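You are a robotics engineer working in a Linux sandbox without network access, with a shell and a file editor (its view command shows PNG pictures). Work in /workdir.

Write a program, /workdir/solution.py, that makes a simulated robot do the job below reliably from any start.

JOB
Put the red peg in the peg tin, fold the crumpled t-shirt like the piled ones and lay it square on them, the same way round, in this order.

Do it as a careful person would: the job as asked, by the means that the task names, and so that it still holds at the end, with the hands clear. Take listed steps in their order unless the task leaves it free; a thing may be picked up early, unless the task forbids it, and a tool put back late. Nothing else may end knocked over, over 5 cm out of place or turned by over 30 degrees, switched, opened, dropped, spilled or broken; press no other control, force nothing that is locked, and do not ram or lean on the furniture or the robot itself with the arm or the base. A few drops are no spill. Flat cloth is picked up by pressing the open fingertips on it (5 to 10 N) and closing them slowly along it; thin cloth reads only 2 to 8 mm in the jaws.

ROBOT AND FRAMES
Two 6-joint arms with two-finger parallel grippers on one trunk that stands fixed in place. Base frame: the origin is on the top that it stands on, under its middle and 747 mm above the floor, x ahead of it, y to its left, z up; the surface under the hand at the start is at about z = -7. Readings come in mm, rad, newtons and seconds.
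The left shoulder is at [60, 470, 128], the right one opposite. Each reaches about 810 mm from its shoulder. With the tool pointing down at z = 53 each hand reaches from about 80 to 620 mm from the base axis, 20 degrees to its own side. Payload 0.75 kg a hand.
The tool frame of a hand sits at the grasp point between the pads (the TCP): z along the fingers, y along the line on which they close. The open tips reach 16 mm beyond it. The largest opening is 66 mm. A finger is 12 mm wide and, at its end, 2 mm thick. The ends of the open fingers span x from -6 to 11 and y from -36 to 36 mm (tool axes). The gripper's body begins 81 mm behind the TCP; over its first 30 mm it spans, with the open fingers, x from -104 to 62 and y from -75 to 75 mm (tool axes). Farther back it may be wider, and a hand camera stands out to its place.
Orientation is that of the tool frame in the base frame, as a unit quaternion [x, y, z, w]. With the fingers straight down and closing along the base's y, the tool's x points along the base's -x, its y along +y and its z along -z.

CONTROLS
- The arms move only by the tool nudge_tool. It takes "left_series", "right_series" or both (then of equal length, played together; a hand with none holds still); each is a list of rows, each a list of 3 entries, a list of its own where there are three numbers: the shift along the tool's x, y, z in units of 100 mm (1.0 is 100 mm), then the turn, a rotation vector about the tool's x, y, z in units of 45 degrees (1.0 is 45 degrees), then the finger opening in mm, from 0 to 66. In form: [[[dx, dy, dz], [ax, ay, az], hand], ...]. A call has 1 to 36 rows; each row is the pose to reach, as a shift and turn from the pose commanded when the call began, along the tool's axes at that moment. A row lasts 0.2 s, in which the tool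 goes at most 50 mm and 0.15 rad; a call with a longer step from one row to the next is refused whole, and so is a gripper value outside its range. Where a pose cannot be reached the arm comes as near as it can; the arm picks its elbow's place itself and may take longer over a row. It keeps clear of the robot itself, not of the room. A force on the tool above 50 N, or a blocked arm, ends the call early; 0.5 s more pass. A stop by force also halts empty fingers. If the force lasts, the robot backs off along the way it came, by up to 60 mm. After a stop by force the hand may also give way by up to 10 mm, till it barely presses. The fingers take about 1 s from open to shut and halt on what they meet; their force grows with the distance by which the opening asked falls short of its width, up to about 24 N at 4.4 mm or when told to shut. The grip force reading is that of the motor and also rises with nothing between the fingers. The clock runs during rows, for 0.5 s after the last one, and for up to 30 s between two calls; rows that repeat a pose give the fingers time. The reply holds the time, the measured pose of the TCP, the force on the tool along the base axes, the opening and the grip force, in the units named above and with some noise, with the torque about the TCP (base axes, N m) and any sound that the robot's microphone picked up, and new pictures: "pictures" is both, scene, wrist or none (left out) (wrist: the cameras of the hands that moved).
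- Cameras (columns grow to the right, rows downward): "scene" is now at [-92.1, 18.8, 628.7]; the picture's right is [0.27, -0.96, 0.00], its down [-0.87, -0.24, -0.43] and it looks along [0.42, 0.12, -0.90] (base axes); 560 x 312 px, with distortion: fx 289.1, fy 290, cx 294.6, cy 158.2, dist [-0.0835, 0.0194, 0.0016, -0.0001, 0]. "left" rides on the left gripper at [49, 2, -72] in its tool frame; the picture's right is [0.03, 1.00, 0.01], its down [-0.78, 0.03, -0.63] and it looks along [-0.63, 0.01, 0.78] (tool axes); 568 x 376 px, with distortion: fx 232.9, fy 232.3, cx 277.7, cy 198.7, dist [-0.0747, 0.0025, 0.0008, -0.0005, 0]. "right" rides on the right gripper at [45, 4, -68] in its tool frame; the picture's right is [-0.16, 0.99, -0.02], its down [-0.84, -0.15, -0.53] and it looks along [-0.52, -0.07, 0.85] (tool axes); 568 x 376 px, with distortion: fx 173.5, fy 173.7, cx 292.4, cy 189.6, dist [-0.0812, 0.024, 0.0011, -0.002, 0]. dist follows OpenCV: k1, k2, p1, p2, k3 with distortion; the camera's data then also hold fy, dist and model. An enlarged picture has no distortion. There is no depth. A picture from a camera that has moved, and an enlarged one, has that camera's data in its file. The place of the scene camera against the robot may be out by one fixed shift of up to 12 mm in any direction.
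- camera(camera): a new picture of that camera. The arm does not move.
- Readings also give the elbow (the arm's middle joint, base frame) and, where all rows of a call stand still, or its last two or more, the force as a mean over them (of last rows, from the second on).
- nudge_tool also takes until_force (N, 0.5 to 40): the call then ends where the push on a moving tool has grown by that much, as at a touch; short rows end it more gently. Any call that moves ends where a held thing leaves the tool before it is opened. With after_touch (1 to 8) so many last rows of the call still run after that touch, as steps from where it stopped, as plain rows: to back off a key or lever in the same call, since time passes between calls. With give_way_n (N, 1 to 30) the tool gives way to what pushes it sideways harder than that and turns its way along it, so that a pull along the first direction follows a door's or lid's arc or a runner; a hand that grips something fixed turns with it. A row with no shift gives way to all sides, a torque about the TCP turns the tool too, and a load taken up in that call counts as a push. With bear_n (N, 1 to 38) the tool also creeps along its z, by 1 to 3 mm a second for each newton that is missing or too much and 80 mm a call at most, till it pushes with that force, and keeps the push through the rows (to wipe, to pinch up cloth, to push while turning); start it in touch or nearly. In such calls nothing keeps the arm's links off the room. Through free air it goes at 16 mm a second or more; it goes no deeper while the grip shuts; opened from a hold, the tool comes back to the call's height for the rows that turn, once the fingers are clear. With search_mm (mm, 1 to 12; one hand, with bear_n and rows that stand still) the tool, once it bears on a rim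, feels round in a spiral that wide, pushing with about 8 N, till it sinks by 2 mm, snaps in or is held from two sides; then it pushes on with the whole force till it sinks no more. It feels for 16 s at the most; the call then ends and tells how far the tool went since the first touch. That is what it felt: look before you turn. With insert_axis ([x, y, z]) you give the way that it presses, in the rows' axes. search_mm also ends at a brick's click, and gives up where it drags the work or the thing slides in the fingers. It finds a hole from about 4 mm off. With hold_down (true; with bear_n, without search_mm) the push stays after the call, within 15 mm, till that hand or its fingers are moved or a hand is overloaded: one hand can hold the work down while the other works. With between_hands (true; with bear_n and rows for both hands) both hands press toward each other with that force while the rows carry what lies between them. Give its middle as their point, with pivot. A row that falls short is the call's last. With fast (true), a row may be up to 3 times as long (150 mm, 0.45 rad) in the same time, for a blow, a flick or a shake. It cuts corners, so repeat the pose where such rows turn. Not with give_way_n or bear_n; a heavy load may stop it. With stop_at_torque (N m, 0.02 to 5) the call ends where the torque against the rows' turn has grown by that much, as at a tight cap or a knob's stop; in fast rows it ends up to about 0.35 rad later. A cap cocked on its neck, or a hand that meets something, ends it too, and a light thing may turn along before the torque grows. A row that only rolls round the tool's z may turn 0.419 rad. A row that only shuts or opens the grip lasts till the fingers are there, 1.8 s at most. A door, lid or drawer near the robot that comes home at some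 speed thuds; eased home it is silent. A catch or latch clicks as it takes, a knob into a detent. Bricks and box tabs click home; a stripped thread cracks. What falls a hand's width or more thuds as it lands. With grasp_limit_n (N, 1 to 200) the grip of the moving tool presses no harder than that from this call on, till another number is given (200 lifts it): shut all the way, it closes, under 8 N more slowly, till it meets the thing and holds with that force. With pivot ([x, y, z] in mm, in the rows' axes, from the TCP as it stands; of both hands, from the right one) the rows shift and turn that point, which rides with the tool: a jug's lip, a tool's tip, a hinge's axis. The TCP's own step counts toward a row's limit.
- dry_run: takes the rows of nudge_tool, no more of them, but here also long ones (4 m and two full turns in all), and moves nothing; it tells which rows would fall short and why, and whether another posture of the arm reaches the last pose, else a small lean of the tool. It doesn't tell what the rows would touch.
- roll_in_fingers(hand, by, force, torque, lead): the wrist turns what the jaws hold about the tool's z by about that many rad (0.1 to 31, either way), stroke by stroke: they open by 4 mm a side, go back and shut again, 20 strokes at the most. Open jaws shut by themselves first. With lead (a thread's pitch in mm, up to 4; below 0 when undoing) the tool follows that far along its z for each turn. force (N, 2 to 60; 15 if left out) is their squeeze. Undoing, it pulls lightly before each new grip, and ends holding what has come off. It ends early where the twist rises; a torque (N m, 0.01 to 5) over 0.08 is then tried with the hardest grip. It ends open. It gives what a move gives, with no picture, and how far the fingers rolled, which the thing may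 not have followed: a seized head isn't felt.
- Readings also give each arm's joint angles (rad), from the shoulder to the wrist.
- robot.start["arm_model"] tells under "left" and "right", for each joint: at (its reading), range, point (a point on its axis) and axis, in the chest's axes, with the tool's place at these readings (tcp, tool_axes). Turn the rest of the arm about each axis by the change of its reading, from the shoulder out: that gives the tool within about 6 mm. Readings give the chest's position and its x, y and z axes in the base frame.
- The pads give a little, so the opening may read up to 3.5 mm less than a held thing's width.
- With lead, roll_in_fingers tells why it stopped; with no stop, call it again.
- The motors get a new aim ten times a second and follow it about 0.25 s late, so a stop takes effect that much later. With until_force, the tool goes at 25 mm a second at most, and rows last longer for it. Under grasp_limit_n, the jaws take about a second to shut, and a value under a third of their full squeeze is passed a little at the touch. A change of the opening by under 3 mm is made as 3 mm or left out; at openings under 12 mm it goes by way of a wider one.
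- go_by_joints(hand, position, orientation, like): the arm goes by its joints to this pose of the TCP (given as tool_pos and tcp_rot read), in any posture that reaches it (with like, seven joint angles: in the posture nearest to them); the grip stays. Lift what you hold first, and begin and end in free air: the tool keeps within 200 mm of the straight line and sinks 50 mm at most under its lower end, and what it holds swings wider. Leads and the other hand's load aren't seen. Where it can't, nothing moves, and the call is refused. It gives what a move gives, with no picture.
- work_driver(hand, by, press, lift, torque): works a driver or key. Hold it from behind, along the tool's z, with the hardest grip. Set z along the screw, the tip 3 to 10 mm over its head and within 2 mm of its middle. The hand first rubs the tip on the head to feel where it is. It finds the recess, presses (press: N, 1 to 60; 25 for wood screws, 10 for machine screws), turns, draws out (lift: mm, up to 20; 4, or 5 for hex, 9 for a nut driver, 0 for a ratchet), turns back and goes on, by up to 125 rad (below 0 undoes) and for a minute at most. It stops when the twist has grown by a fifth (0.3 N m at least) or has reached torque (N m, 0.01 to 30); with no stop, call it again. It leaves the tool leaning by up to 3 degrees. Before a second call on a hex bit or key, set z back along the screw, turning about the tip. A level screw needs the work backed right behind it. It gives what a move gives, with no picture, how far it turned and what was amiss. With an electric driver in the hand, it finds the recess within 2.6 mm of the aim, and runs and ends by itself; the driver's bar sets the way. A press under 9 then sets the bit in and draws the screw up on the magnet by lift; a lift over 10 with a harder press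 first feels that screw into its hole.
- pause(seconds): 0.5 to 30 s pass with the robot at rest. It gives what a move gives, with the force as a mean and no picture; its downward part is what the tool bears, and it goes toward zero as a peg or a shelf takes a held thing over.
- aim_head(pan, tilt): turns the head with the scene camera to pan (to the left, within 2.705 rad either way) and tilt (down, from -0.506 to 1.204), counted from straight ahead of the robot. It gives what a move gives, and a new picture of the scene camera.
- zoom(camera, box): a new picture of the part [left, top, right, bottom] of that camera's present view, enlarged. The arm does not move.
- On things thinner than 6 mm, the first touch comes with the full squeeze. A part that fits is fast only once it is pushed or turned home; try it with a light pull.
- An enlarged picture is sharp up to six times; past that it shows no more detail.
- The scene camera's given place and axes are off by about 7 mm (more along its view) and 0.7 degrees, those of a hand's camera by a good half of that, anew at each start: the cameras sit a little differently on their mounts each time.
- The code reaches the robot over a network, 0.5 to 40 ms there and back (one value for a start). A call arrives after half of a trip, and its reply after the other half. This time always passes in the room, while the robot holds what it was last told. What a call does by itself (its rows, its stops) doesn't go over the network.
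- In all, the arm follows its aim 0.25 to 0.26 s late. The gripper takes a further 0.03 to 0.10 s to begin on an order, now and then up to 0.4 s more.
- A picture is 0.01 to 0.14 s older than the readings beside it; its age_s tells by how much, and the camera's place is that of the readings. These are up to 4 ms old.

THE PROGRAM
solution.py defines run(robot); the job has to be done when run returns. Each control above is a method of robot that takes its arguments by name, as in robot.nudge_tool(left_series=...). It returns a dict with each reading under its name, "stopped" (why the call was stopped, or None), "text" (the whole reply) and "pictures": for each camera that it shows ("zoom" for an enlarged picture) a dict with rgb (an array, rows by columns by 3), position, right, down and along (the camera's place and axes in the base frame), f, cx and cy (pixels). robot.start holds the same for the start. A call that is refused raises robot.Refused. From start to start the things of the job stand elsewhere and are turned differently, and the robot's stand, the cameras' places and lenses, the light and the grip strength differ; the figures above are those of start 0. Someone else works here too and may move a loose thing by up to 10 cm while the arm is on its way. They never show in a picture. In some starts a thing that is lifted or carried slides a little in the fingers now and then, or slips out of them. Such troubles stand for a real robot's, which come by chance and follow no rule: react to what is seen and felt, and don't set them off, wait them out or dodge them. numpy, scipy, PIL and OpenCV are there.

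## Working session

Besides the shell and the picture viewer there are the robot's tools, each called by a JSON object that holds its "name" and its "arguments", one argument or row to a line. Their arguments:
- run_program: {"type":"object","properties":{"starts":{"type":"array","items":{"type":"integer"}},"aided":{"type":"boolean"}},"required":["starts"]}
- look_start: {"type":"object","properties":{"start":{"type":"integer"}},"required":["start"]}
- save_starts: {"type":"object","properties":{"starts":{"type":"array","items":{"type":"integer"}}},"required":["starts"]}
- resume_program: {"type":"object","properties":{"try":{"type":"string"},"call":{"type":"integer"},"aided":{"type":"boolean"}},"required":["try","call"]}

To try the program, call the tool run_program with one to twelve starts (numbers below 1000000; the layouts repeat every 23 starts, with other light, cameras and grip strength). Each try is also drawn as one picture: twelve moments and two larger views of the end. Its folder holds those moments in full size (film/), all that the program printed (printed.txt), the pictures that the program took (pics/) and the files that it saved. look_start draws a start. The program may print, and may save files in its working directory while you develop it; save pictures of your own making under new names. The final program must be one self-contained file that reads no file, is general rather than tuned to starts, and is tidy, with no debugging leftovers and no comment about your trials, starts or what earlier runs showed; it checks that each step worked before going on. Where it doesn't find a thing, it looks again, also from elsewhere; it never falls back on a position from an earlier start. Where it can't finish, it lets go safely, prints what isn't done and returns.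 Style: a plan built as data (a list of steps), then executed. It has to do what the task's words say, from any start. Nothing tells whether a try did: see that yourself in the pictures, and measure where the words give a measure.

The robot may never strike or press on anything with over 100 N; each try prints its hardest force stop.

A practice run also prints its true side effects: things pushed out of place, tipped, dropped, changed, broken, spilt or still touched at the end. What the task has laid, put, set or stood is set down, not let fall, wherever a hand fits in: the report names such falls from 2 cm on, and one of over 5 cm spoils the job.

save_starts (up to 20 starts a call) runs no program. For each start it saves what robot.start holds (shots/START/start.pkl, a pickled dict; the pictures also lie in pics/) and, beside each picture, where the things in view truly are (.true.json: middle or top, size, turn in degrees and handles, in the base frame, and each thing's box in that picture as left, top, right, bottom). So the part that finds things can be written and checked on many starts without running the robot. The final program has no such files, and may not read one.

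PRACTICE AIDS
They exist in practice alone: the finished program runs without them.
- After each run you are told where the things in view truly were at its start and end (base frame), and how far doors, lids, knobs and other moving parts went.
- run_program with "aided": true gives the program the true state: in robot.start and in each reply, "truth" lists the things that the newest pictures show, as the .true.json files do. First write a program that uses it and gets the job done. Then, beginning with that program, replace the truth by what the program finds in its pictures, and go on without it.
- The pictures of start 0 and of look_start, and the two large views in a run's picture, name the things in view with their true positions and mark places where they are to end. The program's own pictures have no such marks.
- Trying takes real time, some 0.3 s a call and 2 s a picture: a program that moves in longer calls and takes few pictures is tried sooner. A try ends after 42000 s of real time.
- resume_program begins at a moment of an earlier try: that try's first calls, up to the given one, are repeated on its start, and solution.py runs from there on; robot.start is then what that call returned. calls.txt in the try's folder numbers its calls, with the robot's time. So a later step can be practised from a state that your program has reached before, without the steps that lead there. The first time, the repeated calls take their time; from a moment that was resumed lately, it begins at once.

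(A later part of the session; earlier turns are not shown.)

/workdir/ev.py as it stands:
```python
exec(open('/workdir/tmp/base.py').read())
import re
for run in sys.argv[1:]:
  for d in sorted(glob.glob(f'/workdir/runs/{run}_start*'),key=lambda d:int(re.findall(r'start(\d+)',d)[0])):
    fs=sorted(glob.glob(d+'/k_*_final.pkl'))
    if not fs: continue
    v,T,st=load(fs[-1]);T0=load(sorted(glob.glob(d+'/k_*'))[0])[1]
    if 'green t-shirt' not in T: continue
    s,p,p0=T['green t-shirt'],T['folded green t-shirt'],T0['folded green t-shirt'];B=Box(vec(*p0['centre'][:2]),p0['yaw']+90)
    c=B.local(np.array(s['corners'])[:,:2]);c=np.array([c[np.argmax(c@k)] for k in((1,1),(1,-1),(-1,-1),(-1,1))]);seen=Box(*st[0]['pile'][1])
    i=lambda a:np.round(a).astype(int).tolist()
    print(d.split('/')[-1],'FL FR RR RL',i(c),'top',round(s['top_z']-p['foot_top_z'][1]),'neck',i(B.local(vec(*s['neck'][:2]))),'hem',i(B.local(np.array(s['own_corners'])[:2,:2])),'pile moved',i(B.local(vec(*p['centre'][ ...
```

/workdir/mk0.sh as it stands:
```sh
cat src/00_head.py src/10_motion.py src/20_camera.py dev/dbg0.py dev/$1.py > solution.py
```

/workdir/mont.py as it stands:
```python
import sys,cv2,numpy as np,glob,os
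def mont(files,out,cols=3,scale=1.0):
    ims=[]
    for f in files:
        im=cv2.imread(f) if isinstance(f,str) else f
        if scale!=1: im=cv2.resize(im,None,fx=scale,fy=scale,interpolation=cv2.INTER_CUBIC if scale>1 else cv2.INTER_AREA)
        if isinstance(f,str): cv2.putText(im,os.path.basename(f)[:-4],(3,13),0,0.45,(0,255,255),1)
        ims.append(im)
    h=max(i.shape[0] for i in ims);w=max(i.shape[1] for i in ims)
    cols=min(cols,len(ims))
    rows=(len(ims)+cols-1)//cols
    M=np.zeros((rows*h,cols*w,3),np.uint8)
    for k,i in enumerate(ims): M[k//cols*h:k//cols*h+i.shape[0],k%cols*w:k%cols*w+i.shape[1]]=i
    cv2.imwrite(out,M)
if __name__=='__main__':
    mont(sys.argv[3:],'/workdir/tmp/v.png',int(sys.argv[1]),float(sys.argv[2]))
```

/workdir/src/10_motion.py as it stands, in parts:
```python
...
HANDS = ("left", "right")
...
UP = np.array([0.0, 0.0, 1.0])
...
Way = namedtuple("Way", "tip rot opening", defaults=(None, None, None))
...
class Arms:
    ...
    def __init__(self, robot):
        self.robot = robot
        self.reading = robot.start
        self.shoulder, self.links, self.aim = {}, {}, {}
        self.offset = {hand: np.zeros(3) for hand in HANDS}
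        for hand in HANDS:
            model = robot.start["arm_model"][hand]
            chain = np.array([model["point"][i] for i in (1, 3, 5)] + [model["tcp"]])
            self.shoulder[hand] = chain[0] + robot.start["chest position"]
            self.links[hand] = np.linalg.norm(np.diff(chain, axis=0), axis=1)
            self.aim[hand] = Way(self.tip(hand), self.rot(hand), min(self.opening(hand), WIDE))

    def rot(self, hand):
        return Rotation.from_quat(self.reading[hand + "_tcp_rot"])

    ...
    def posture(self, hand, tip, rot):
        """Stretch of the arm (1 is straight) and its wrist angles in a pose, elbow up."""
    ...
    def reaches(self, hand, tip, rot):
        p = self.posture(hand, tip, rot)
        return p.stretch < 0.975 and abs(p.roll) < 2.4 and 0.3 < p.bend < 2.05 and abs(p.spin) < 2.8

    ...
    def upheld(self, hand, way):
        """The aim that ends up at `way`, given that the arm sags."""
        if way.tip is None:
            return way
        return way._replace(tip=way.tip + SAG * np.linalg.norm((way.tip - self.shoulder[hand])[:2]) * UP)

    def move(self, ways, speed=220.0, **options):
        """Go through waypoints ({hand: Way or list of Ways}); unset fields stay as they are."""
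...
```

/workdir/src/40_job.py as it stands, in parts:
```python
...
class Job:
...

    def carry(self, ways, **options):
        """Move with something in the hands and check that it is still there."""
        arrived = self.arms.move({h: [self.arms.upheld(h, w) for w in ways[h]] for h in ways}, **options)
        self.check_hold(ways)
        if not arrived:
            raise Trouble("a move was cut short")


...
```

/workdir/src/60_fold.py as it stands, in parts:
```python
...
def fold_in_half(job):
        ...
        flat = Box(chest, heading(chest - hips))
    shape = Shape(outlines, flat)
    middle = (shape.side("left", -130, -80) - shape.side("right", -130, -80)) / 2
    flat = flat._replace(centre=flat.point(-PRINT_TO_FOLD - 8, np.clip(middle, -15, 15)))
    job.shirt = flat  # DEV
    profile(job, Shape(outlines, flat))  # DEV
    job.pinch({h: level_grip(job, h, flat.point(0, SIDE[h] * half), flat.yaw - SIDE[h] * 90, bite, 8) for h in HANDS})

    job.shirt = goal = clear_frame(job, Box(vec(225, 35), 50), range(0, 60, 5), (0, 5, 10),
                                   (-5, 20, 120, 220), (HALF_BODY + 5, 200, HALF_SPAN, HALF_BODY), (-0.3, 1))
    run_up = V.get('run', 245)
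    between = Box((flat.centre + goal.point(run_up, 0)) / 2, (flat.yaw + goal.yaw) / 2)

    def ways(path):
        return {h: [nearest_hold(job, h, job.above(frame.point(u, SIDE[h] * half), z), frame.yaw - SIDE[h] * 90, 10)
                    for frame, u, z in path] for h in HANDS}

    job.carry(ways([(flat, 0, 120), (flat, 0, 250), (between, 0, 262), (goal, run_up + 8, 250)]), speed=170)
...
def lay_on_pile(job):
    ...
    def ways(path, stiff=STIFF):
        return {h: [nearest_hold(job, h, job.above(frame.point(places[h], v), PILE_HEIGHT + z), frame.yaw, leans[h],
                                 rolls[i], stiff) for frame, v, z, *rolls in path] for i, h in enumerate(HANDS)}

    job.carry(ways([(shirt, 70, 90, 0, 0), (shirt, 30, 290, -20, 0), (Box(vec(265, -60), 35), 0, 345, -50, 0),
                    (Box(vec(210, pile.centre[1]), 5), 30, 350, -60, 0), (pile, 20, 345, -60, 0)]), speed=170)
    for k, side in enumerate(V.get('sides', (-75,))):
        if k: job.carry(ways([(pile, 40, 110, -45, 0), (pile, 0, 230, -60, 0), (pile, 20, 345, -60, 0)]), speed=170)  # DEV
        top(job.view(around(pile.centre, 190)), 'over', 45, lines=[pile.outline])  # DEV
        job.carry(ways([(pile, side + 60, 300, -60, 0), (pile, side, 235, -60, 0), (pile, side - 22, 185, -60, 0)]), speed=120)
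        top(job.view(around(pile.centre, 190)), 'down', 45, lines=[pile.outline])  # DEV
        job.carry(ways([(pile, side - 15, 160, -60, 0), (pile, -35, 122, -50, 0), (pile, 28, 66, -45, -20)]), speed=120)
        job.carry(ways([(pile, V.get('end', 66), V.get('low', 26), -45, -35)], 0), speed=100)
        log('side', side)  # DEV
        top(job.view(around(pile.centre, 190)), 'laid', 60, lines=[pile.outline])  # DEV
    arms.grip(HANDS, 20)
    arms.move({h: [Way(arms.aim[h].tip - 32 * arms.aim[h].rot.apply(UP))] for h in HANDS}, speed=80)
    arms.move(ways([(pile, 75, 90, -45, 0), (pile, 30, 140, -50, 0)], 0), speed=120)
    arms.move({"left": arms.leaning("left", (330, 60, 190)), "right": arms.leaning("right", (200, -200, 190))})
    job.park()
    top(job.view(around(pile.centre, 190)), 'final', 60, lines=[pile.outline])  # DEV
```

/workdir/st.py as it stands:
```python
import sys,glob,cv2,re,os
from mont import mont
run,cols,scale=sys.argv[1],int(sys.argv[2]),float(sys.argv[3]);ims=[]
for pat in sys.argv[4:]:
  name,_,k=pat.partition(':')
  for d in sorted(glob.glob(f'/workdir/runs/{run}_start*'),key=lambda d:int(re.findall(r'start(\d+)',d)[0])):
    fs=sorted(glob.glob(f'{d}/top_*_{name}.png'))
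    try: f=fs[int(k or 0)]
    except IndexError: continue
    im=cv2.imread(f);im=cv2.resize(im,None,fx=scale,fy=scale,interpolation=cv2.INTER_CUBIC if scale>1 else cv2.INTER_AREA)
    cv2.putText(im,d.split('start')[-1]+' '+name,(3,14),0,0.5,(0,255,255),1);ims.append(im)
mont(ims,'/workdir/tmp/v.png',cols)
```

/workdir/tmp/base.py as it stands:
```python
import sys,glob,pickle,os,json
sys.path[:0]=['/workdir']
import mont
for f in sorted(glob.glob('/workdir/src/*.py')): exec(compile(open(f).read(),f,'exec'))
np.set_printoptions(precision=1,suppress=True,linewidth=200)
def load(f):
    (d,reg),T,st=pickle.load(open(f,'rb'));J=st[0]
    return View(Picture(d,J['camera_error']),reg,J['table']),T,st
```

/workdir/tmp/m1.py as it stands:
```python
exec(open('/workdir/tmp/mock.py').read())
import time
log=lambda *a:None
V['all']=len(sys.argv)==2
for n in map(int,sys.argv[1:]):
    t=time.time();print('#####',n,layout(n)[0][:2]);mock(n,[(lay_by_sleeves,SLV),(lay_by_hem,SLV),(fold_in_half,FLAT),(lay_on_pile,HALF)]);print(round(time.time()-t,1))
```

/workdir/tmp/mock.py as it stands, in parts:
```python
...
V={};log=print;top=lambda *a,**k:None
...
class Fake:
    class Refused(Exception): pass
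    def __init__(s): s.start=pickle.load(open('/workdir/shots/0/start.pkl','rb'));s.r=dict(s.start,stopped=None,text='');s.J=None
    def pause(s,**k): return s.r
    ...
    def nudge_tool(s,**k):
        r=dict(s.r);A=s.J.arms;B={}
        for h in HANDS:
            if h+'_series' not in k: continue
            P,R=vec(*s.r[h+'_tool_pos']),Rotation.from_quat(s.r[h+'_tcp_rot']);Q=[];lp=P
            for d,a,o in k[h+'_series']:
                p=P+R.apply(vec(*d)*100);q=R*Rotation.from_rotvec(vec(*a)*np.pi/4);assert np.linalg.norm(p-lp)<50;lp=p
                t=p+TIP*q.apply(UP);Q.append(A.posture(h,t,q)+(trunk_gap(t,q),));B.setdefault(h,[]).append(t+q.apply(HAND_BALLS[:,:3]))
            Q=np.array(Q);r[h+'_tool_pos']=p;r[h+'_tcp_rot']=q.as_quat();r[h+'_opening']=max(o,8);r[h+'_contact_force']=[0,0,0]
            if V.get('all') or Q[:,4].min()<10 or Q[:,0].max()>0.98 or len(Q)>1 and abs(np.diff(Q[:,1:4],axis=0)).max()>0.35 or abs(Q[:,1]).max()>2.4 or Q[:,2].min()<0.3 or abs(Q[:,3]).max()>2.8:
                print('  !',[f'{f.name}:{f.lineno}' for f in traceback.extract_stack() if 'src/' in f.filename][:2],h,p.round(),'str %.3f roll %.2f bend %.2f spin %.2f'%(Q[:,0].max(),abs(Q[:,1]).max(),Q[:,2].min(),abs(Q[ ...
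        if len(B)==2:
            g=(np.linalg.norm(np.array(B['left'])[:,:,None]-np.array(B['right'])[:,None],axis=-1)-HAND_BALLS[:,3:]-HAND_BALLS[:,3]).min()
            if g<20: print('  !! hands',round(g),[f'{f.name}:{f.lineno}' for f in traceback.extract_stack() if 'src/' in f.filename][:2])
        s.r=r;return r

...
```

```bash
cd /workdir && python3 - <<'E'
import pickle
m=pickle.load(open('shots/0/start.pkl','rb'))['arm_model']['left'];print(m['range'],m['at'])
s=open('src/10_motion.py').read()
s=s.replace("""        p = self.posture(hand, tip, rot)
        return p.stretch < 0.975 and abs(p.roll) < 2.4""","""        p = self.posture(hand, self.upheld(hand, Way(tip)).tip, rot)
        return p.stretch < 0.975 and abs(p.roll) < 1.8""")
open('src/10_motion.py','w').write(s)
s=open('src/60_fold.py').read()
s=s.replace("range(0, 60, 5), (0, 5, 10),","range(0, 31, 5), (0, 3),").replace("(-0.3, 1))","(-1, 1))")
s=s.replace("""    arms.move({h: [Way(arms.aim[h].tip - 32 * arms.aim[h].rot.apply(UP))] for h in HANDS}, speed=80)
    arms.move(ways([(pile, 75, 90, -45, 0), (pile, 30, 140, -50, 0)], 0), speed=120)
""","""    job.guide(ways([(pile, V.get('end', 66) + 18, V.get('low', 26) + 24, -45, -30), (pile, 80, 90, -45, 0), (pile, 30, 140, -50, 0)], 0), speed=100)
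""")
open('src/60_fold.py','w').write(s)
s=open('src/40_job.py').read()
s=s.replace('''    def carry(self''','''    def guide(self, ways, **options):
        """Go through waypoints, making up for the arms' sag."""
        return self.arms.move({h: [self.arms.upheld(h, way) for way in ways[h]] for h in ways}, **options)

    def carry(self''').replace("arrived = self.arms.move({h: [self.arms.upheld(h, w) for w in ways[h]] for h in ways}, **options)","arrived = self.guide(ways, **options)")
open('src/40_job.py','w').write(s)
E
sed -i 's/Q\[:,0\].max()>0.98 /Q[:,0].max()>0.986 /' tmp/mock.py; python3 tmp/m1.py 0 13 16 17 18 6 5 9 1 2 4 12 2>&1 | cut -c1-220
```

```text
[[-3.05433, 3.05433], [-1.81514, 1.22173], [0.0, 0.0], [0.03491, 3.10669], [-3.05433, 3.05433], [-1.8326, 2.19911], [-3.05433, 3.05433]] [0.68818, 0.05166, 0.0, 1.53275, 0.0014, 1.57743, 0.68295]
##### 0 (array([  36., -235.]), -3.0)
0.5
##### 13 (array([ -18., -229.]), -1.0)
0.5
##### 16 (array([  29., -180.]), -7.0)
0.5
##### 17 (array([  56., -254.]), -1.0)
0.9
##### 18 (array([  61., -244.]), 2.0)
0.6
##### 6 (array([   0., -190.]), 0)
0.5
##### 5 (array([  39., -248.]), 6.0)
0.6
##### 9 (array([  57., -188.]), 0.0)
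0.5
##### 1 (array([   8., -235.]), -5.0)
0.5
##### 2 (array([ 103., -227.]), 1.0)
0.5
##### 4 (array([  35., -241.]), -1.0)
0.6
##### 12 (array([  32., -235.]), -7.0)
  ! ['lay_on_pile:105', 'carry:99'] left [ 108. -193.  120.] str 0.969 roll 2.18 bend 0.10 spin 3.10 trunk 47 step 3.74
0.6
```

```bash
cd /workdir && sed -i 's/(pile, side - 15, 160, -60, 0), (pile, -35, 122, -50, 0), (pile, 28/(pile, side - 15, 160, -60, 0), (pile, -60, 140, -55, 0), (pile, -35, 122, -50, 0), (pile, -5, 95, -45, -10), (pile, 28/' src/60_fold.py && sed -i 's/p.stretch < 0.975/p.stretch < 0.98/' src/10_motion.py && sed -i 's/>0.986 />0.992 /' tmp/mock.py && python3 tmp/m1.py 0 13 16 17 18 6 5 9 1 2 4 12 2>&1 | cut -c1-220 | grep -B1 '!\|TROU'; sh mk.sh f3
```

```text
(no output)
```

{"name": "run_program", "arguments": {
  "starts": [0,1,2,4,5,6,9,12,13,16,17,18],
  "aided": true
}}

```text
start 0: the program ran to its end; ended at 223 s after 131 calls; force stops 0; side effects: none; picture: runs/042_start0/film.png
truly, at the start (base frame, mm): red peg middle [97.0, -36.0, 1.0], turned 22.0 degrees; peg tin top [259.0, -184.0, -3.0], turned -94.0 degrees; green t-shirt middle [123.0, 217.0, 18.0], its own corners (two of the hem, then the upper outer ends) [[137.0, 205.0, -6.0], [124.0, 270.0, -6.0], [116.0, 312.0, -2.0], [160.0, 126.0, -6.0]], the middle of its top edge [161.0, 325.0, -6.0], 24% lying open; blue peg middle [279.0, -161.0, 5.0], turned -94.0 degrees; peg tin middle [259.0, -184.0, 10.0], turned -94.0 degrees; washing basket middle [462.0, 547.0, 30.0], turned 11.0 degrees; folded green t-shirt middle [36.0, -235.0, 24.0], turned -93.0 degrees; folded green t-shirt middle [47.0, -231.0, 3.0], turned -95.0 degrees
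truly, at the end (base frame, mm): red peg middle [257.0, -202.0, 5.0], turned 86.0 degrees; peg tin top [260.0, -184.0, -3.0], turned -94.0 degrees; green t-shirt middle [23.0, -246.0, 46.0], its own corners (two of the hem, then the upper outer ends) [[119.0, -230.0, 39.0], [108.0, -278.0, 36.0], [69.0, -260.0, 35.0], [15.0, -268.0, 45.0]], the middle of its top edge [130.0, -240.0, 41.0], 31% lying open; washing basket middle [462.0, 547.0, 30.0], turned 11.0 degrees; peg tin middle [260.0, -184.0, 10.0], turned -94.0 degrees; blue peg middle [284.0, -160.0, 5.0], turned -88.0 degrees; folded green t-shirt middle [36.0, -235.0, 24.0], turned -93.0 degrees; folded green t-shirt middle [47.0, -231.0, 3.0], turned -95.0 degrees

start 1: the program ran to its end; ended at 231 s after 132 calls; force stops 0; side effects: none; picture: runs/042_start1/film.png
truly, at the start (base frame, mm): red peg middle [273.0, 63.0, 6.0], turned -23.0 degrees; peg tin top [337.0, -160.0, 1.0], turned -117.0 degrees; green t-shirt middle [82.0, 176.0, 23.0], its own corners (two of the hem, then the upper outer ends) [[96.0, 164.0, -1.0], [84.0, 230.0, -1.0], [77.0, 271.0, 3.0], [118.0, 84.0, -1.0]], the middle of its top edge [122.0, 284.0, -1.0], 24% lying open; blue peg middle [366.0, -145.0, 9.0], turned -117.0 degrees; peg tin middle [337.0, -160.0, 14.0], turned -117.0 degrees; folded green t-shirt middle [8.0, -235.0, 29.0], turned -95.0 degrees; folded green t-shirt middle [18.0, -234.0, 8.0], turned -98.0 degrees; washing basket middle [464.0, 498.0, 31.0], turned 42.0 degrees
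truly, at the end (base frame, mm): red peg middle [323.0, -165.0, 9.0], turned -121.0 degrees; peg tin top [333.0, -159.0, 1.0], turned -119.0 degrees; green t-shirt middle [-11.0, -249.0, 53.0], its own corners (two of the hem, then the upper outer ends) [[61.0, -233.0, 41.0], [80.0, -276.0, 41.0], [47.0, -253.0, 43.0], [-12.0, -268.0, 58.0]], the middle of its top edge [101.0, -254.0, 52.0], 29% lying open; washing basket middle [464.0, 498.0, 31.0], turned 42.0 degrees; peg tin middle [333.0, -159.0, 14.0], turned -119.0 degrees; blue peg middle [364.0, -145.0, 9.0], turned -119.0 degrees; folded green t-shirt middle [8.0, -235.0, 29.0], turned -95.0 degrees; folded green t-shirt middle [18.0, -234.0, 8.0], turned -98.0 degrees

start 2: the program ran to its end; ended at 218 s after 132 calls; force stops 0; side effects: none; picture: runs/042_start2/film.png
truly, at the start (base frame, mm): red peg middle [186.0, 58.0, 6.0], turned -177.0 degrees; peg tin top [360.0, -199.0, 2.0], turned -96.0 degrees; green t-shirt middle [171.0, 227.0, 24.0], its own corners (two of the hem, then the upper outer ends) [[190.0, 226.0, -1.0], [140.0, 270.0, -1.0], [108.0, 298.0, 3.0], [256.0, 177.0, -1.0]], the middle of its top edge [136.0, 336.0, -1.0], 24% lying open; blue peg middle [380.0, -175.0, 10.0], turned -96.0 degrees; peg tin middle [360.0, -199.0, 14.0], turned -96.0 degrees; washing basket middle [375.0, 636.0, 34.0], turned 4.0 degrees; folded green t-shirt middle [103.0, -227.0, 29.0], turned -89.0 degrees; folded green t-shirt middle [113.0, -227.0, 8.0], turned -92.0 degrees
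truly, at the end (base frame, mm): red peg middle [354.0, -215.0, 10.0], turned -99.0 degrees; peg tin top [360.0, -201.0, 2.0], turned -98.0 degrees; green t-shirt middle [77.0, -240.0, 52.0], its own corners (two of the hem, then the upper outer ends) [[184.0, -184.0, 49.0], [120.0, -237.0, 41.0], [101.0, -237.0, 40.0], [90.0, -265.0, 58.0]], the middle of its top edge [189.0, -236.0, 44.0], 29% lying open; washing basket middle [375.0, 636.0, 34.0], turned 4.0 degrees; peg tin middle [360.0, -201.0, 14.0], turned -98.0 degrees; blue peg middle [385.0, -176.0, 10.0], turned -99.0 degrees; folded green t-shirt middle [104.0, -214.0, 29.0], turned -87.0 degrees; folded green t-shirt middle [113.0, -221.0, 8.0], turned -91.0 degrees

start 4: the program ran to its end; ended at 218 s after 131 calls; force stops 0; side effects: ft shirt is still touched; picture: runs/042_start4/film.png
truly, at the start (base frame, mm): red peg middle [286.0, 109.0, 3.0], turned 86.0 degrees; peg tin top [311.0, -159.0, -1.0], turned -94.0 degrees; green t-shirt middle [151.0, 206.0, 20.0], its own corners (two of the hem, then the upper outer ends) [[170.0, 207.0, -4.0], [116.0, 246.0, -4.0], [82.0, 271.0, 0.0], [240.0, 164.0, -4.0]], the middle of its top edge [105.0, 311.0, -4.0], 24% lying open; blue peg middle [332.0, -136.0, 8.0], turned -94.0 degrees; peg tin middle [311.0, -159.0, 13.0], turned -94.0 degrees; washing basket middle [414.0, 529.0, 30.0], turned 35.0 degrees; folded green t-shirt middle [35.0, -241.0, 26.0], turned -91.0 degrees; folded green t-shirt middle [45.0, -239.0, 5.0], turned -93.0 degrees
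truly, at the end (base frame, mm): red peg middle [306.0, -175.0, 8.0], turned 90.0 degrees; peg tin top [311.0, -159.0, -1.0], turned -94.0 degrees; green t-shirt middle [0.0, -266.0, 48.0], its own corners (two of the hem, then the upper outer ends) [[70.0, -270.0, 42.0], [30.0, -227.0, 38.0], [52.0, -259.0, 45.0], [5.0, -280.0, 49.0]], the middle of its top edge [115.0, -268.0, 45.0], 30% lying open; washing basket middle [414.0, 528.0, 30.0], turned 35.0 degrees; peg tin middle [311.0, -159.0, 13.0], turned -94.0 degrees; blue peg middle [332.0, -136.0, 8.0], turned -94.0 degrees; folded green t-shirt middle [35.0, -241.0, 26.0], turned -91.0 degrees; folded green t-shirt middle [45.0, -239.0, 5.0], turned -93.0 degrees

start 5: the program ran to its end; ended at 226 s after 131 calls; force stops 0; side effects: ft shirt is still touched; picture: runs/042_start5/film.png
truly, at the start (base frame, mm): red peg middle [129.0, -20.0, 0.0], turned 166.0 degrees; peg tin top [283.0, -207.0, -4.0], turned -105.0 degrees; green t-shirt middle [121.0, 207.0, 18.0], its own corners (two of the hem, then the upper outer ends) [[136.0, 195.0, -7.0], [122.0, 260.0, -7.0], [113.0, 301.0, -3.0], [160.0, 116.0, -7.0]], the middle of its top edge [157.0, 316.0, -6.0], 24% lying open; blue peg middle [307.0, -189.0, 4.0], turned -105.0 degrees; peg tin middle [283.0, -207.0, 9.0], turned -105.0 degrees; folded green t-shirt middle [39.0, -248.0, 23.0], turned -84.0 degrees; folded green t-shirt middle [50.0, -242.0, 2.0], turned -86.0 degrees; washing basket middle [364.0, 581.0, 27.0], turned -55.0 degrees
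truly, at the end (base frame, mm): red peg middle [275.0, -224.0, 4.0], turned -107.0 degrees; peg tin top [284.0, -207.0, -4.0], turned -105.0 degrees; green t-shirt middle [34.0, -264.0, 46.0], its own corners (two of the hem, then the upper outer ends) [[129.0, -241.0, 36.0], [116.0, -300.0, 35.0], [72.0, -252.0, 38.0], [40.0, -272.0, 54.0]], the middle of its top edge [136.0, -231.0, 44.0], 29% lying open; washing basket middle [364.0, 581.0, 27.0], turned -55.0 degrees; peg tin middle [284.0, -207.0, 9.0], turned -105.0 degrees; blue peg middle [312.0, -189.0, 4.0], turned -103.0 degrees; folded green t-shirt middle [39.0, -248.0, 23.0], turned -84.0 degrees; folded green t-shirt middle [50.0, -242.0, 2.0], turned -86.0 degrees

start 6: the program ran to its end; ended at 232 s after 132 calls; force stops 0; side effects: none; picture: runs/042_start6/film.png
truly, at the start (base frame, mm): red peg middle [101.0, 33.0, 4.0], turned -149.0 degrees; peg tin top [231.0, -192.0, 1.0], turned -62.0 degrees; green t-shirt middle [137.0, 202.0, 22.0], its own corners (two of the hem, then the upper outer ends) [[155.0, 204.0, -2.0], [99.0, 240.0, -2.0], [63.0, 262.0, 2.0], [229.0, 167.0, -2.0]], the middle of its top edge [84.0, 304.0, -2.0], 24% lying open; washing basket middle [375.0, 583.0, 32.0], turned 6.0 degrees; peg tin middle [231.0, -192.0, 15.0], turned -62.0 degrees; blue peg middle [235.0, -159.0, 9.0], turned -62.0 degrees
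truly, at the end (base frame, mm): red peg middle [251.0, -224.0, 9.0], turned -63.0 degrees; peg tin top [231.0, -192.0, 1.0], turned -62.0 degrees; green t-shirt middle [-31.0, -217.0, 53.0], its own corners (two of the hem, then the upper outer ends) [[-133.0, -225.0, 14.0], [-127.0, -161.0, 9.0], [37.0, -206.0, 39.0], [13.0, -242.0, 49.0]], the middle of its top edge [125.0, -177.0, 53.0], 34% lying open; washing basket middle [375.0, 583.0, 32.0], turned 6.0 degrees; peg tin middle [231.0, -192.0, 15.0], turned -62.0 degrees; blue peg middle [235.0, -159.0, 9.0], turned -62.0 degrees; folded green t-shirt middle [-1.0, -191.0, 28.0], turned -85.0 degrees; folded green t-shirt middle [10.0, -185.0, 7.0], turned -87.0 degrees

start 9: the program ran to its end; ended at 227 s after 124 calls; force stops 0; side effects: none; picture: runs/042_start9/film.png
truly, at the start (base frame, mm): red peg middle [252.0, 42.0, 6.0], turned -20.0 degrees; peg tin top [318.0, -135.0, 3.0], turned -61.0 degrees; green t-shirt middle [198.0, 171.0, 24.0], its own corners (two of the hem, then the upper outer ends) [[216.0, 168.0, 0.0], [170.0, 217.0, 0.0], [141.0, 247.0, 4.0], [279.0, 114.0, -1.0]], the middle of its top edge [171.0, 283.0, 0.0], 24% lying open; blue peg middle [322.0, -102.0, 10.0], turned -61.0 degrees; peg tin middle [318.0, -135.0, 16.0], turned -61.0 degrees; washing basket middle [497.0, 622.0, 32.0], turned 2.0 degrees; folded green t-shirt middle [57.0, -188.0, 30.0], turned -90.0 degrees; folded green t-shirt middle [67.0, -184.0, 9.0], turned -92.0 degrees
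truly, at the end (base frame, mm): red peg middle [325.0, -155.0, 10.0], turned 122.0 degrees; peg tin top [320.0, -134.0, 3.0], turned -60.0 degrees; green t-shirt middle [40.0, -201.0, 52.0], its own corners (two of the hem, then the upper outer ends) [[154.0, -149.0, 49.0], [125.0, -210.0, 42.0], [47.0, -203.0, 41.0], [19.0, -230.0, 59.0]], the middle of its top edge [142.0, -183.0, 47.0], 31% lying open; washing basket middle [497.0, 622.0, 32.0], turned 2.0 degrees; peg tin middle [320.0, -134.0, 16.0], turned -60.0 degrees; folded green t-shirt middle [57.0, -188.0, 30.0], turned -90.0 degrees; blue peg middle [328.0, -98.0, 10.0], turned -60.0 degrees; folded green t-shirt middle [67.0, -184.0, 9.0], turned -92.0 degrees

start 12: the program ran to its end; ended at 219 s after 124 calls; force stops 0; side effects: none; picture: runs/042_start12/film.png
truly, at the start (base frame, mm): red peg middle [110.0, 3.0, 6.0], turned 65.0 degrees; peg tin top [325.0, -128.0, 3.0], turned -77.0 degrees; green t-shirt middle [135.0, 174.0, 24.0], its own corners (two of the hem, then the upper outer ends) [[151.0, 166.0, 0.0], [125.0, 227.0, 0.0], [108.0, 265.0, 4.0], [191.0, 93.0, 0.0]], the middle of its top edge [149.0, 288.0, 0.0], 24% lying open; blue peg middle [339.0, -97.0, 10.0], turned -77.0 degrees; peg tin middle [325.0, -128.0, 15.0], turned -77.0 degrees; folded green t-shirt middle [32.0, -235.0, 30.0], turned -97.0 degrees; folded green t-shirt middle [42.0, -234.0, 9.0], turned -100.0 degrees; washing basket middle [495.0, 568.0, 34.0], turned 11.0 degrees
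truly, at the end (base frame, mm): red peg middle [323.0, -148.0, 10.0], turned 104.0 degrees; peg tin top [325.0, -128.0, 3.0], turned -77.0 degrees; green t-shirt middle [9.0, -253.0, 48.0], its own corners (two of the hem, then the upper outer ends) [[87.0, -227.0, 48.0], [76.0, -306.0, 47.0], [40.0, -284.0, 41.0], [-2.0, -261.0, 46.0]], the middle of its top edge [123.0, -253.0, 46.0], 31% lying open; washing basket middle [495.0, 568.0, 34.0], turned 11.0 degrees; peg tin middle [325.0, -128.0, 15.0], turned -77.0 degrees; folded green t-shirt middle [32.0, -235.0, 30.0], turned -97.0 degrees; folded green t-shirt middle [42.0, -234.0, 9.0], turned -100.0 degrees; blue peg middle [339.0, -97.0, 10.0], turned -76.0 degrees

start 13: the program ran to its end; ended at 213 s after 124 calls; force stops 0; side effects: none; picture: runs/042_start13/film.png
truly, at the start (base frame, mm): red peg middle [318.0, -11.0, 6.0], turned -63.0 degrees; peg tin top [234.0, -275.0, 3.0], turned -106.0 degrees; green t-shirt middle [171.0, 163.0, 24.0], its own corners (two of the hem, then the upper outer ends) [[190.0, 162.0, 0.0], [142.0, 208.0, 0.0], [111.0, 237.0, 4.0], [254.0, 110.0, -1.0]], the middle of its top edge [140.0, 274.0, 0.0], 24% lying open; blue peg middle [259.0, -255.0, 11.0], turned -106.0 degrees; peg tin middle [234.0, -275.0, 17.0], turned -106.0 degrees; washing basket middle [459.0, 440.0, 32.0], turned -22.0 degrees; folded green t-shirt middle [-18.0, -229.0, 29.0], turned -91.0 degrees
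truly, at the end (base frame, mm): red peg middle [231.0, -285.0, 11.0], turned -106.0 degrees; peg tin top [236.0, -277.0, 3.0], turned -106.0 degrees; green t-shirt middle [-45.0, -241.0, 49.0], its own corners (two of the hem, then the upper outer ends) [[44.0, -196.0, 50.0], [11.0, -261.0, 43.0], [-21.0, -236.0, 41.0], [-30.0, -269.0, 50.0]], the middle of its top edge [76.0, -242.0, 42.0], 32% lying open; washing basket middle [459.0, 440.0, 32.0], turned -22.0 degrees; peg tin middle [236.0, -277.0, 17.0], turned -106.0 degrees; blue peg middle [264.0, -258.0, 11.0], turned -104.0 degrees; folded green t-shirt middle [-18.0, -229.0, 29.0], turned -91.0 degrees; folded green t-shirt middle [-5.0, -222.0, 8.0], turned -93.0 degrees

start 16: the program ran to its end; ended at 221 s after 125 calls; force stops 0; side effects: none; picture: runs/042_start16/film.png
truly, at the start (base frame, mm): red peg middle [382.0, 118.0, 7.0], turned -147.0 degrees; peg tin top [323.0, -153.0, 3.0], turned -83.0 degrees; green t-shirt middle [172.0, 190.0, 24.0], its own corners (two of the hem, then the upper outer ends) [[190.0, 184.0, 0.0], [153.0, 240.0, 0.0], [129.0, 275.0, 4.0], [242.0, 120.0, 0.0]], the middle of its top edge [165.0, 305.0, 0.0], 24% lying open; blue peg middle [338.0, -128.0, 11.0], turned -83.0 degrees; peg tin middle [323.0, -153.0, 16.0], turned -83.0 degrees; folded green t-shirt middle [29.0, -180.0, 30.0], turned -97.0 degrees; folded green t-shirt middle [39.0, -180.0, 9.0], turned -100.0 degrees; washing basket middle [478.0, 528.0, 34.0], turned 3.0 degrees
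truly, at the end (base frame, mm): red peg middle [318.0, -178.0, 11.0], turned -85.0 degrees; peg tin top [318.0, -154.0, 3.0], turned -88.0 degrees; green t-shirt middle [11.0, -185.0, 54.0], its own corners (two of the hem, then the upper outer ends) [[86.0, -199.0, 42.0], [86.0, -215.0, 43.0], [44.0, -184.0, 41.0], [11.0, -216.0, 58.0]], the middle of its top edge [123.0, -187.0, 43.0], 31% lying open; washing basket middle [478.0, 528.0, 34.0], turned 3.0 degrees; peg tin middle [318.0, -154.0, 16.0], turned -88.0 degrees; blue peg middle [336.0, -129.0, 11.0], turned -87.0 degrees; folded green t-shirt middle [28.0, -179.0, 30.0], turned -98.0 degrees; folded green t-shirt middle [38.0, -179.0, 9.0], turned -101.0 degrees

start 17: the program ran to its end; ended at 220 s after 126 calls; force stops 0; side effects: ft shirt is still touched; picture: runs/042_start17/film.png
truly, at the start (base frame, mm): red peg middle [302.0, 114.0, 5.0], turned -155.0 degrees; peg tin top [338.0, -138.0, 1.0], turned -73.0 degrees; green t-shirt middle [176.0, 220.0, 23.0], its own corners (two of the hem, then the upper outer ends) [[191.0, 209.0, -2.0], [174.0, 273.0, -1.0], [162.0, 314.0, 3.0], [220.0, 132.0, -2.0]], the middle of its top edge [206.0, 331.0, -1.0], 24% lying open; blue peg middle [348.0, -107.0, 10.0], turned -73.0 degrees; peg tin middle [338.0, -138.0, 16.0], turned -73.0 degrees; washing basket middle [491.0, 604.0, 33.0], turned -3.0 degrees; folded green t-shirt middle [56.0, -254.0, 28.0], turned -91.0 degrees; folded green t-shirt middle [66.0, -251.0, 7.0], turned -93.0 degrees
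truly, at the end (base frame, mm): red peg middle [343.0, -147.0, 9.0], turned -67.0 degrees; peg tin top [338.0, -138.0, 1.0], turned -73.0 degrees; green t-shirt middle [44.0, -268.0, 52.0], its own corners (two of the hem, then the upper outer ends) [[143.0, -231.0, 41.0], [115.0, -273.0, 41.0], [94.0, -292.0, 47.0], [17.0, -288.0, 50.0]], the middle of its top edge [151.0, -252.0, 45.0], 29% lying open; washing basket middle [491.0, 604.0, 33.0], turned -3.0 degrees; folded green t-shirt middle [57.0, -251.0, 28.0], turned -90.0 degrees; peg tin middle [338.0, -138.0, 16.0], turned -73.0 degrees; folded green t-shirt middle [66.0, -251.0, 7.0], turned -93.0 degrees; blue peg middle [351.0, -103.0, 10.0], turned -71.0 degrees

start 18: the program ran to its end; ended at 216 s after 125 calls; force stops 0; side effects: ft shirt is still touched; picture: runs/042_start18/film.png
truly, at the start (base frame, mm): red peg middle [118.0, 27.0, -1.0], turned 6.0 degrees; peg tin top [384.0, -84.0, -5.0], turned -76.0 degrees; green t-shirt middle [117.0, 213.0, 16.0], its own corners (two of the hem, then the upper outer ends) [[133.0, 203.0, -8.0], [111.0, 266.0, -8.0], [97.0, 306.0, -4.0], [167.0, 128.0, -9.0]], the middle of its top edge [140.0, 326.0, -8.0], 24% lying open; blue peg middle [396.0, -55.0, 3.0], turned -76.0 degrees; peg tin middle [384.0, -84.0, 9.0], turned -76.0 degrees; folded green t-shirt middle [61.0, -244.0, 22.0], turned -88.0 degrees; washing basket middle [455.0, 585.0, 26.0], turned -23.0 degrees; folded green t-shirt middle [71.0, -240.0, 1.0], turned -91.0 degrees
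truly, at the end (base frame, mm): red peg middle [390.0, -98.0, 3.0], turned 101.0 degrees; peg tin top [384.0, -84.0, -5.0], turned -76.0 degrees; green t-shirt middle [50.0, -263.0, 43.0], its own corners (two of the hem, then the upper outer ends) [[135.0, -234.0, 34.0], [128.0, -263.0, 34.0], [92.0, -278.0, 39.0], [60.0, -291.0, 54.0]], the middle of its top edge [160.0, -251.0, 35.0], 30% lying open; washing basket middle [455.0, 585.0, 26.0], turned -23.0 degrees; folded green t-shirt middle [61.0, -244.0, 22.0], turned -88.0 degrees; folded green t-shirt middle [71.0, -240.0, 1.0], turned -91.0 degrees; peg tin middle [384.0, -84.0, 9.0], turned -76.0 degrees; blue peg middle [400.0, -51.0, 3.0], turned -74.0 degrees
```

```bash
cd /workdir; cp -r src tmp/src_042; python3 st.py 042 4 1.25 final:0 && cp tmp/v.png tmp/v1.png; python3 st.py 042 2 0.8 side:0; python3 ev.py 042 | cut -c1-200
```

```text
042_start0 FL FR RR RL [[88, 88], [70, -127], [-90, -119], [-106, 82]] top 43 neck [94, 0] hem [[83, 9], [74, -39]] pile moved [0, 0] 0.0 seen [-1, 0] 0 {'sides': (-60, -80)}
042_start1 FL FR RR RL [[81, 82], [78, -122], [-77, -119], [-119, 80]] top 43 neck [94, -11] hem [[53, 7], [75, -35]] pile moved [0, 0] 0.0 seen [-1, 2] -1 {'sides': (-90, -70), 'hemz': 45}
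042_start2 FL FR RR RL [[89, 73], [91, -85], [-134, -93], [-115, 79]] top 46 neck [86, -10] hem [[82, 42], [17, -10]] pile moved [1, 13] 2.0 seen [4, 1] 0 {'sides': (-60, -80), 'hem': (14, 44)}
042_start4 FL FR RR RL [[77, 66], [64, -123], [-114, -115], [-125, 68]] top 38 neck [80, -26] hem [[36, -28], [-5, 14]] pile moved [0, 0] 0.0 seen [2, -8] 0 {'sides': (-90, -70), 'hemz': 45, 'hem': (1
042_start5 FL FR RR RL [[108, 74], [88, -116], [-99, -97], [-106, 69]] top 39 neck [98, 7] hem [[90, -2], [71, -60]] pile moved [0, 0] 0.0 seen [4, 5] 0 {'sides': (-60, -80), 'bite': 44, 'hem': (20, 4
042_start6 FL FR RR RL [[94, 79], [99, -117], [-152, -80], [-104, 67]] top 55 neck [127, 3] hem [[-134, -22], [-123, 41]] pile moved [0, 0] 0.0 seen [1, 1] 0 {'sides': (-90, -70), 'bite': 44}
042_start9 FL FR RR RL [[105, 73], [103, -90], [-99, -112], [-110, 78]] top 40 neck [85, 5] hem [[97, 39], [68, -22]] pile moved [0, 0] 0.0 seen [2, 1] 0 {'bite': 44, 'hem': (14, 44)}
042_start12 FL FR RR RL [[80, 81], [84, -110], [-116, -119], [-118, 78]] top 42 neck [93, -7] hem [[54, 15], [52, -65]] pile moved [0, 0] 0.0 seen [4, 3] 0 {'sides': (-90,), 'hem': (20, 42), 'hemin': 
042_start13 FL FR RR RL [[87, 86], [93, -91], [-122, -105], [-114, 80]] top 44 neck [94, -11] hem [[61, 34], [30, -31]] pile moved [0, 0] 0.0 seen [5, 2] 0 {'hemz': 45, 'hem': (14, 44)}
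042_start16 FL FR RR RL [[86, 90], [89, -99], [-96, -110], [-119, 91]] top 43 neck [94, 5] hem [[59, -12], [61, -28]] pile moved [-1, 1] -1.0 seen [-2, -1] -1 {'hemz': 45, 'hem': (20, 42), 'hemin': 26
042_start17 FL FR RR RL [[94, 87], [114, -72], [-98, -102], [-112, 67]] top 45 neck [95, 4] hem [[87, 25], [59, -18]] pile moved [1, 3] 1.0 seen [3, 2] 1 {'sides': (-90,), 'hem': (14, 44)}
042_start18 FL FR RR RL [[89, 79], [92, -124], [-94, -110], [-114, 73]] top 37 neck [99, -10] hem [[74, 7], [66, -21]] pile moved [0, 0] 0.0 seen [5, -2] 0 {'hem': (20, 42), 'hemin': 26}
```

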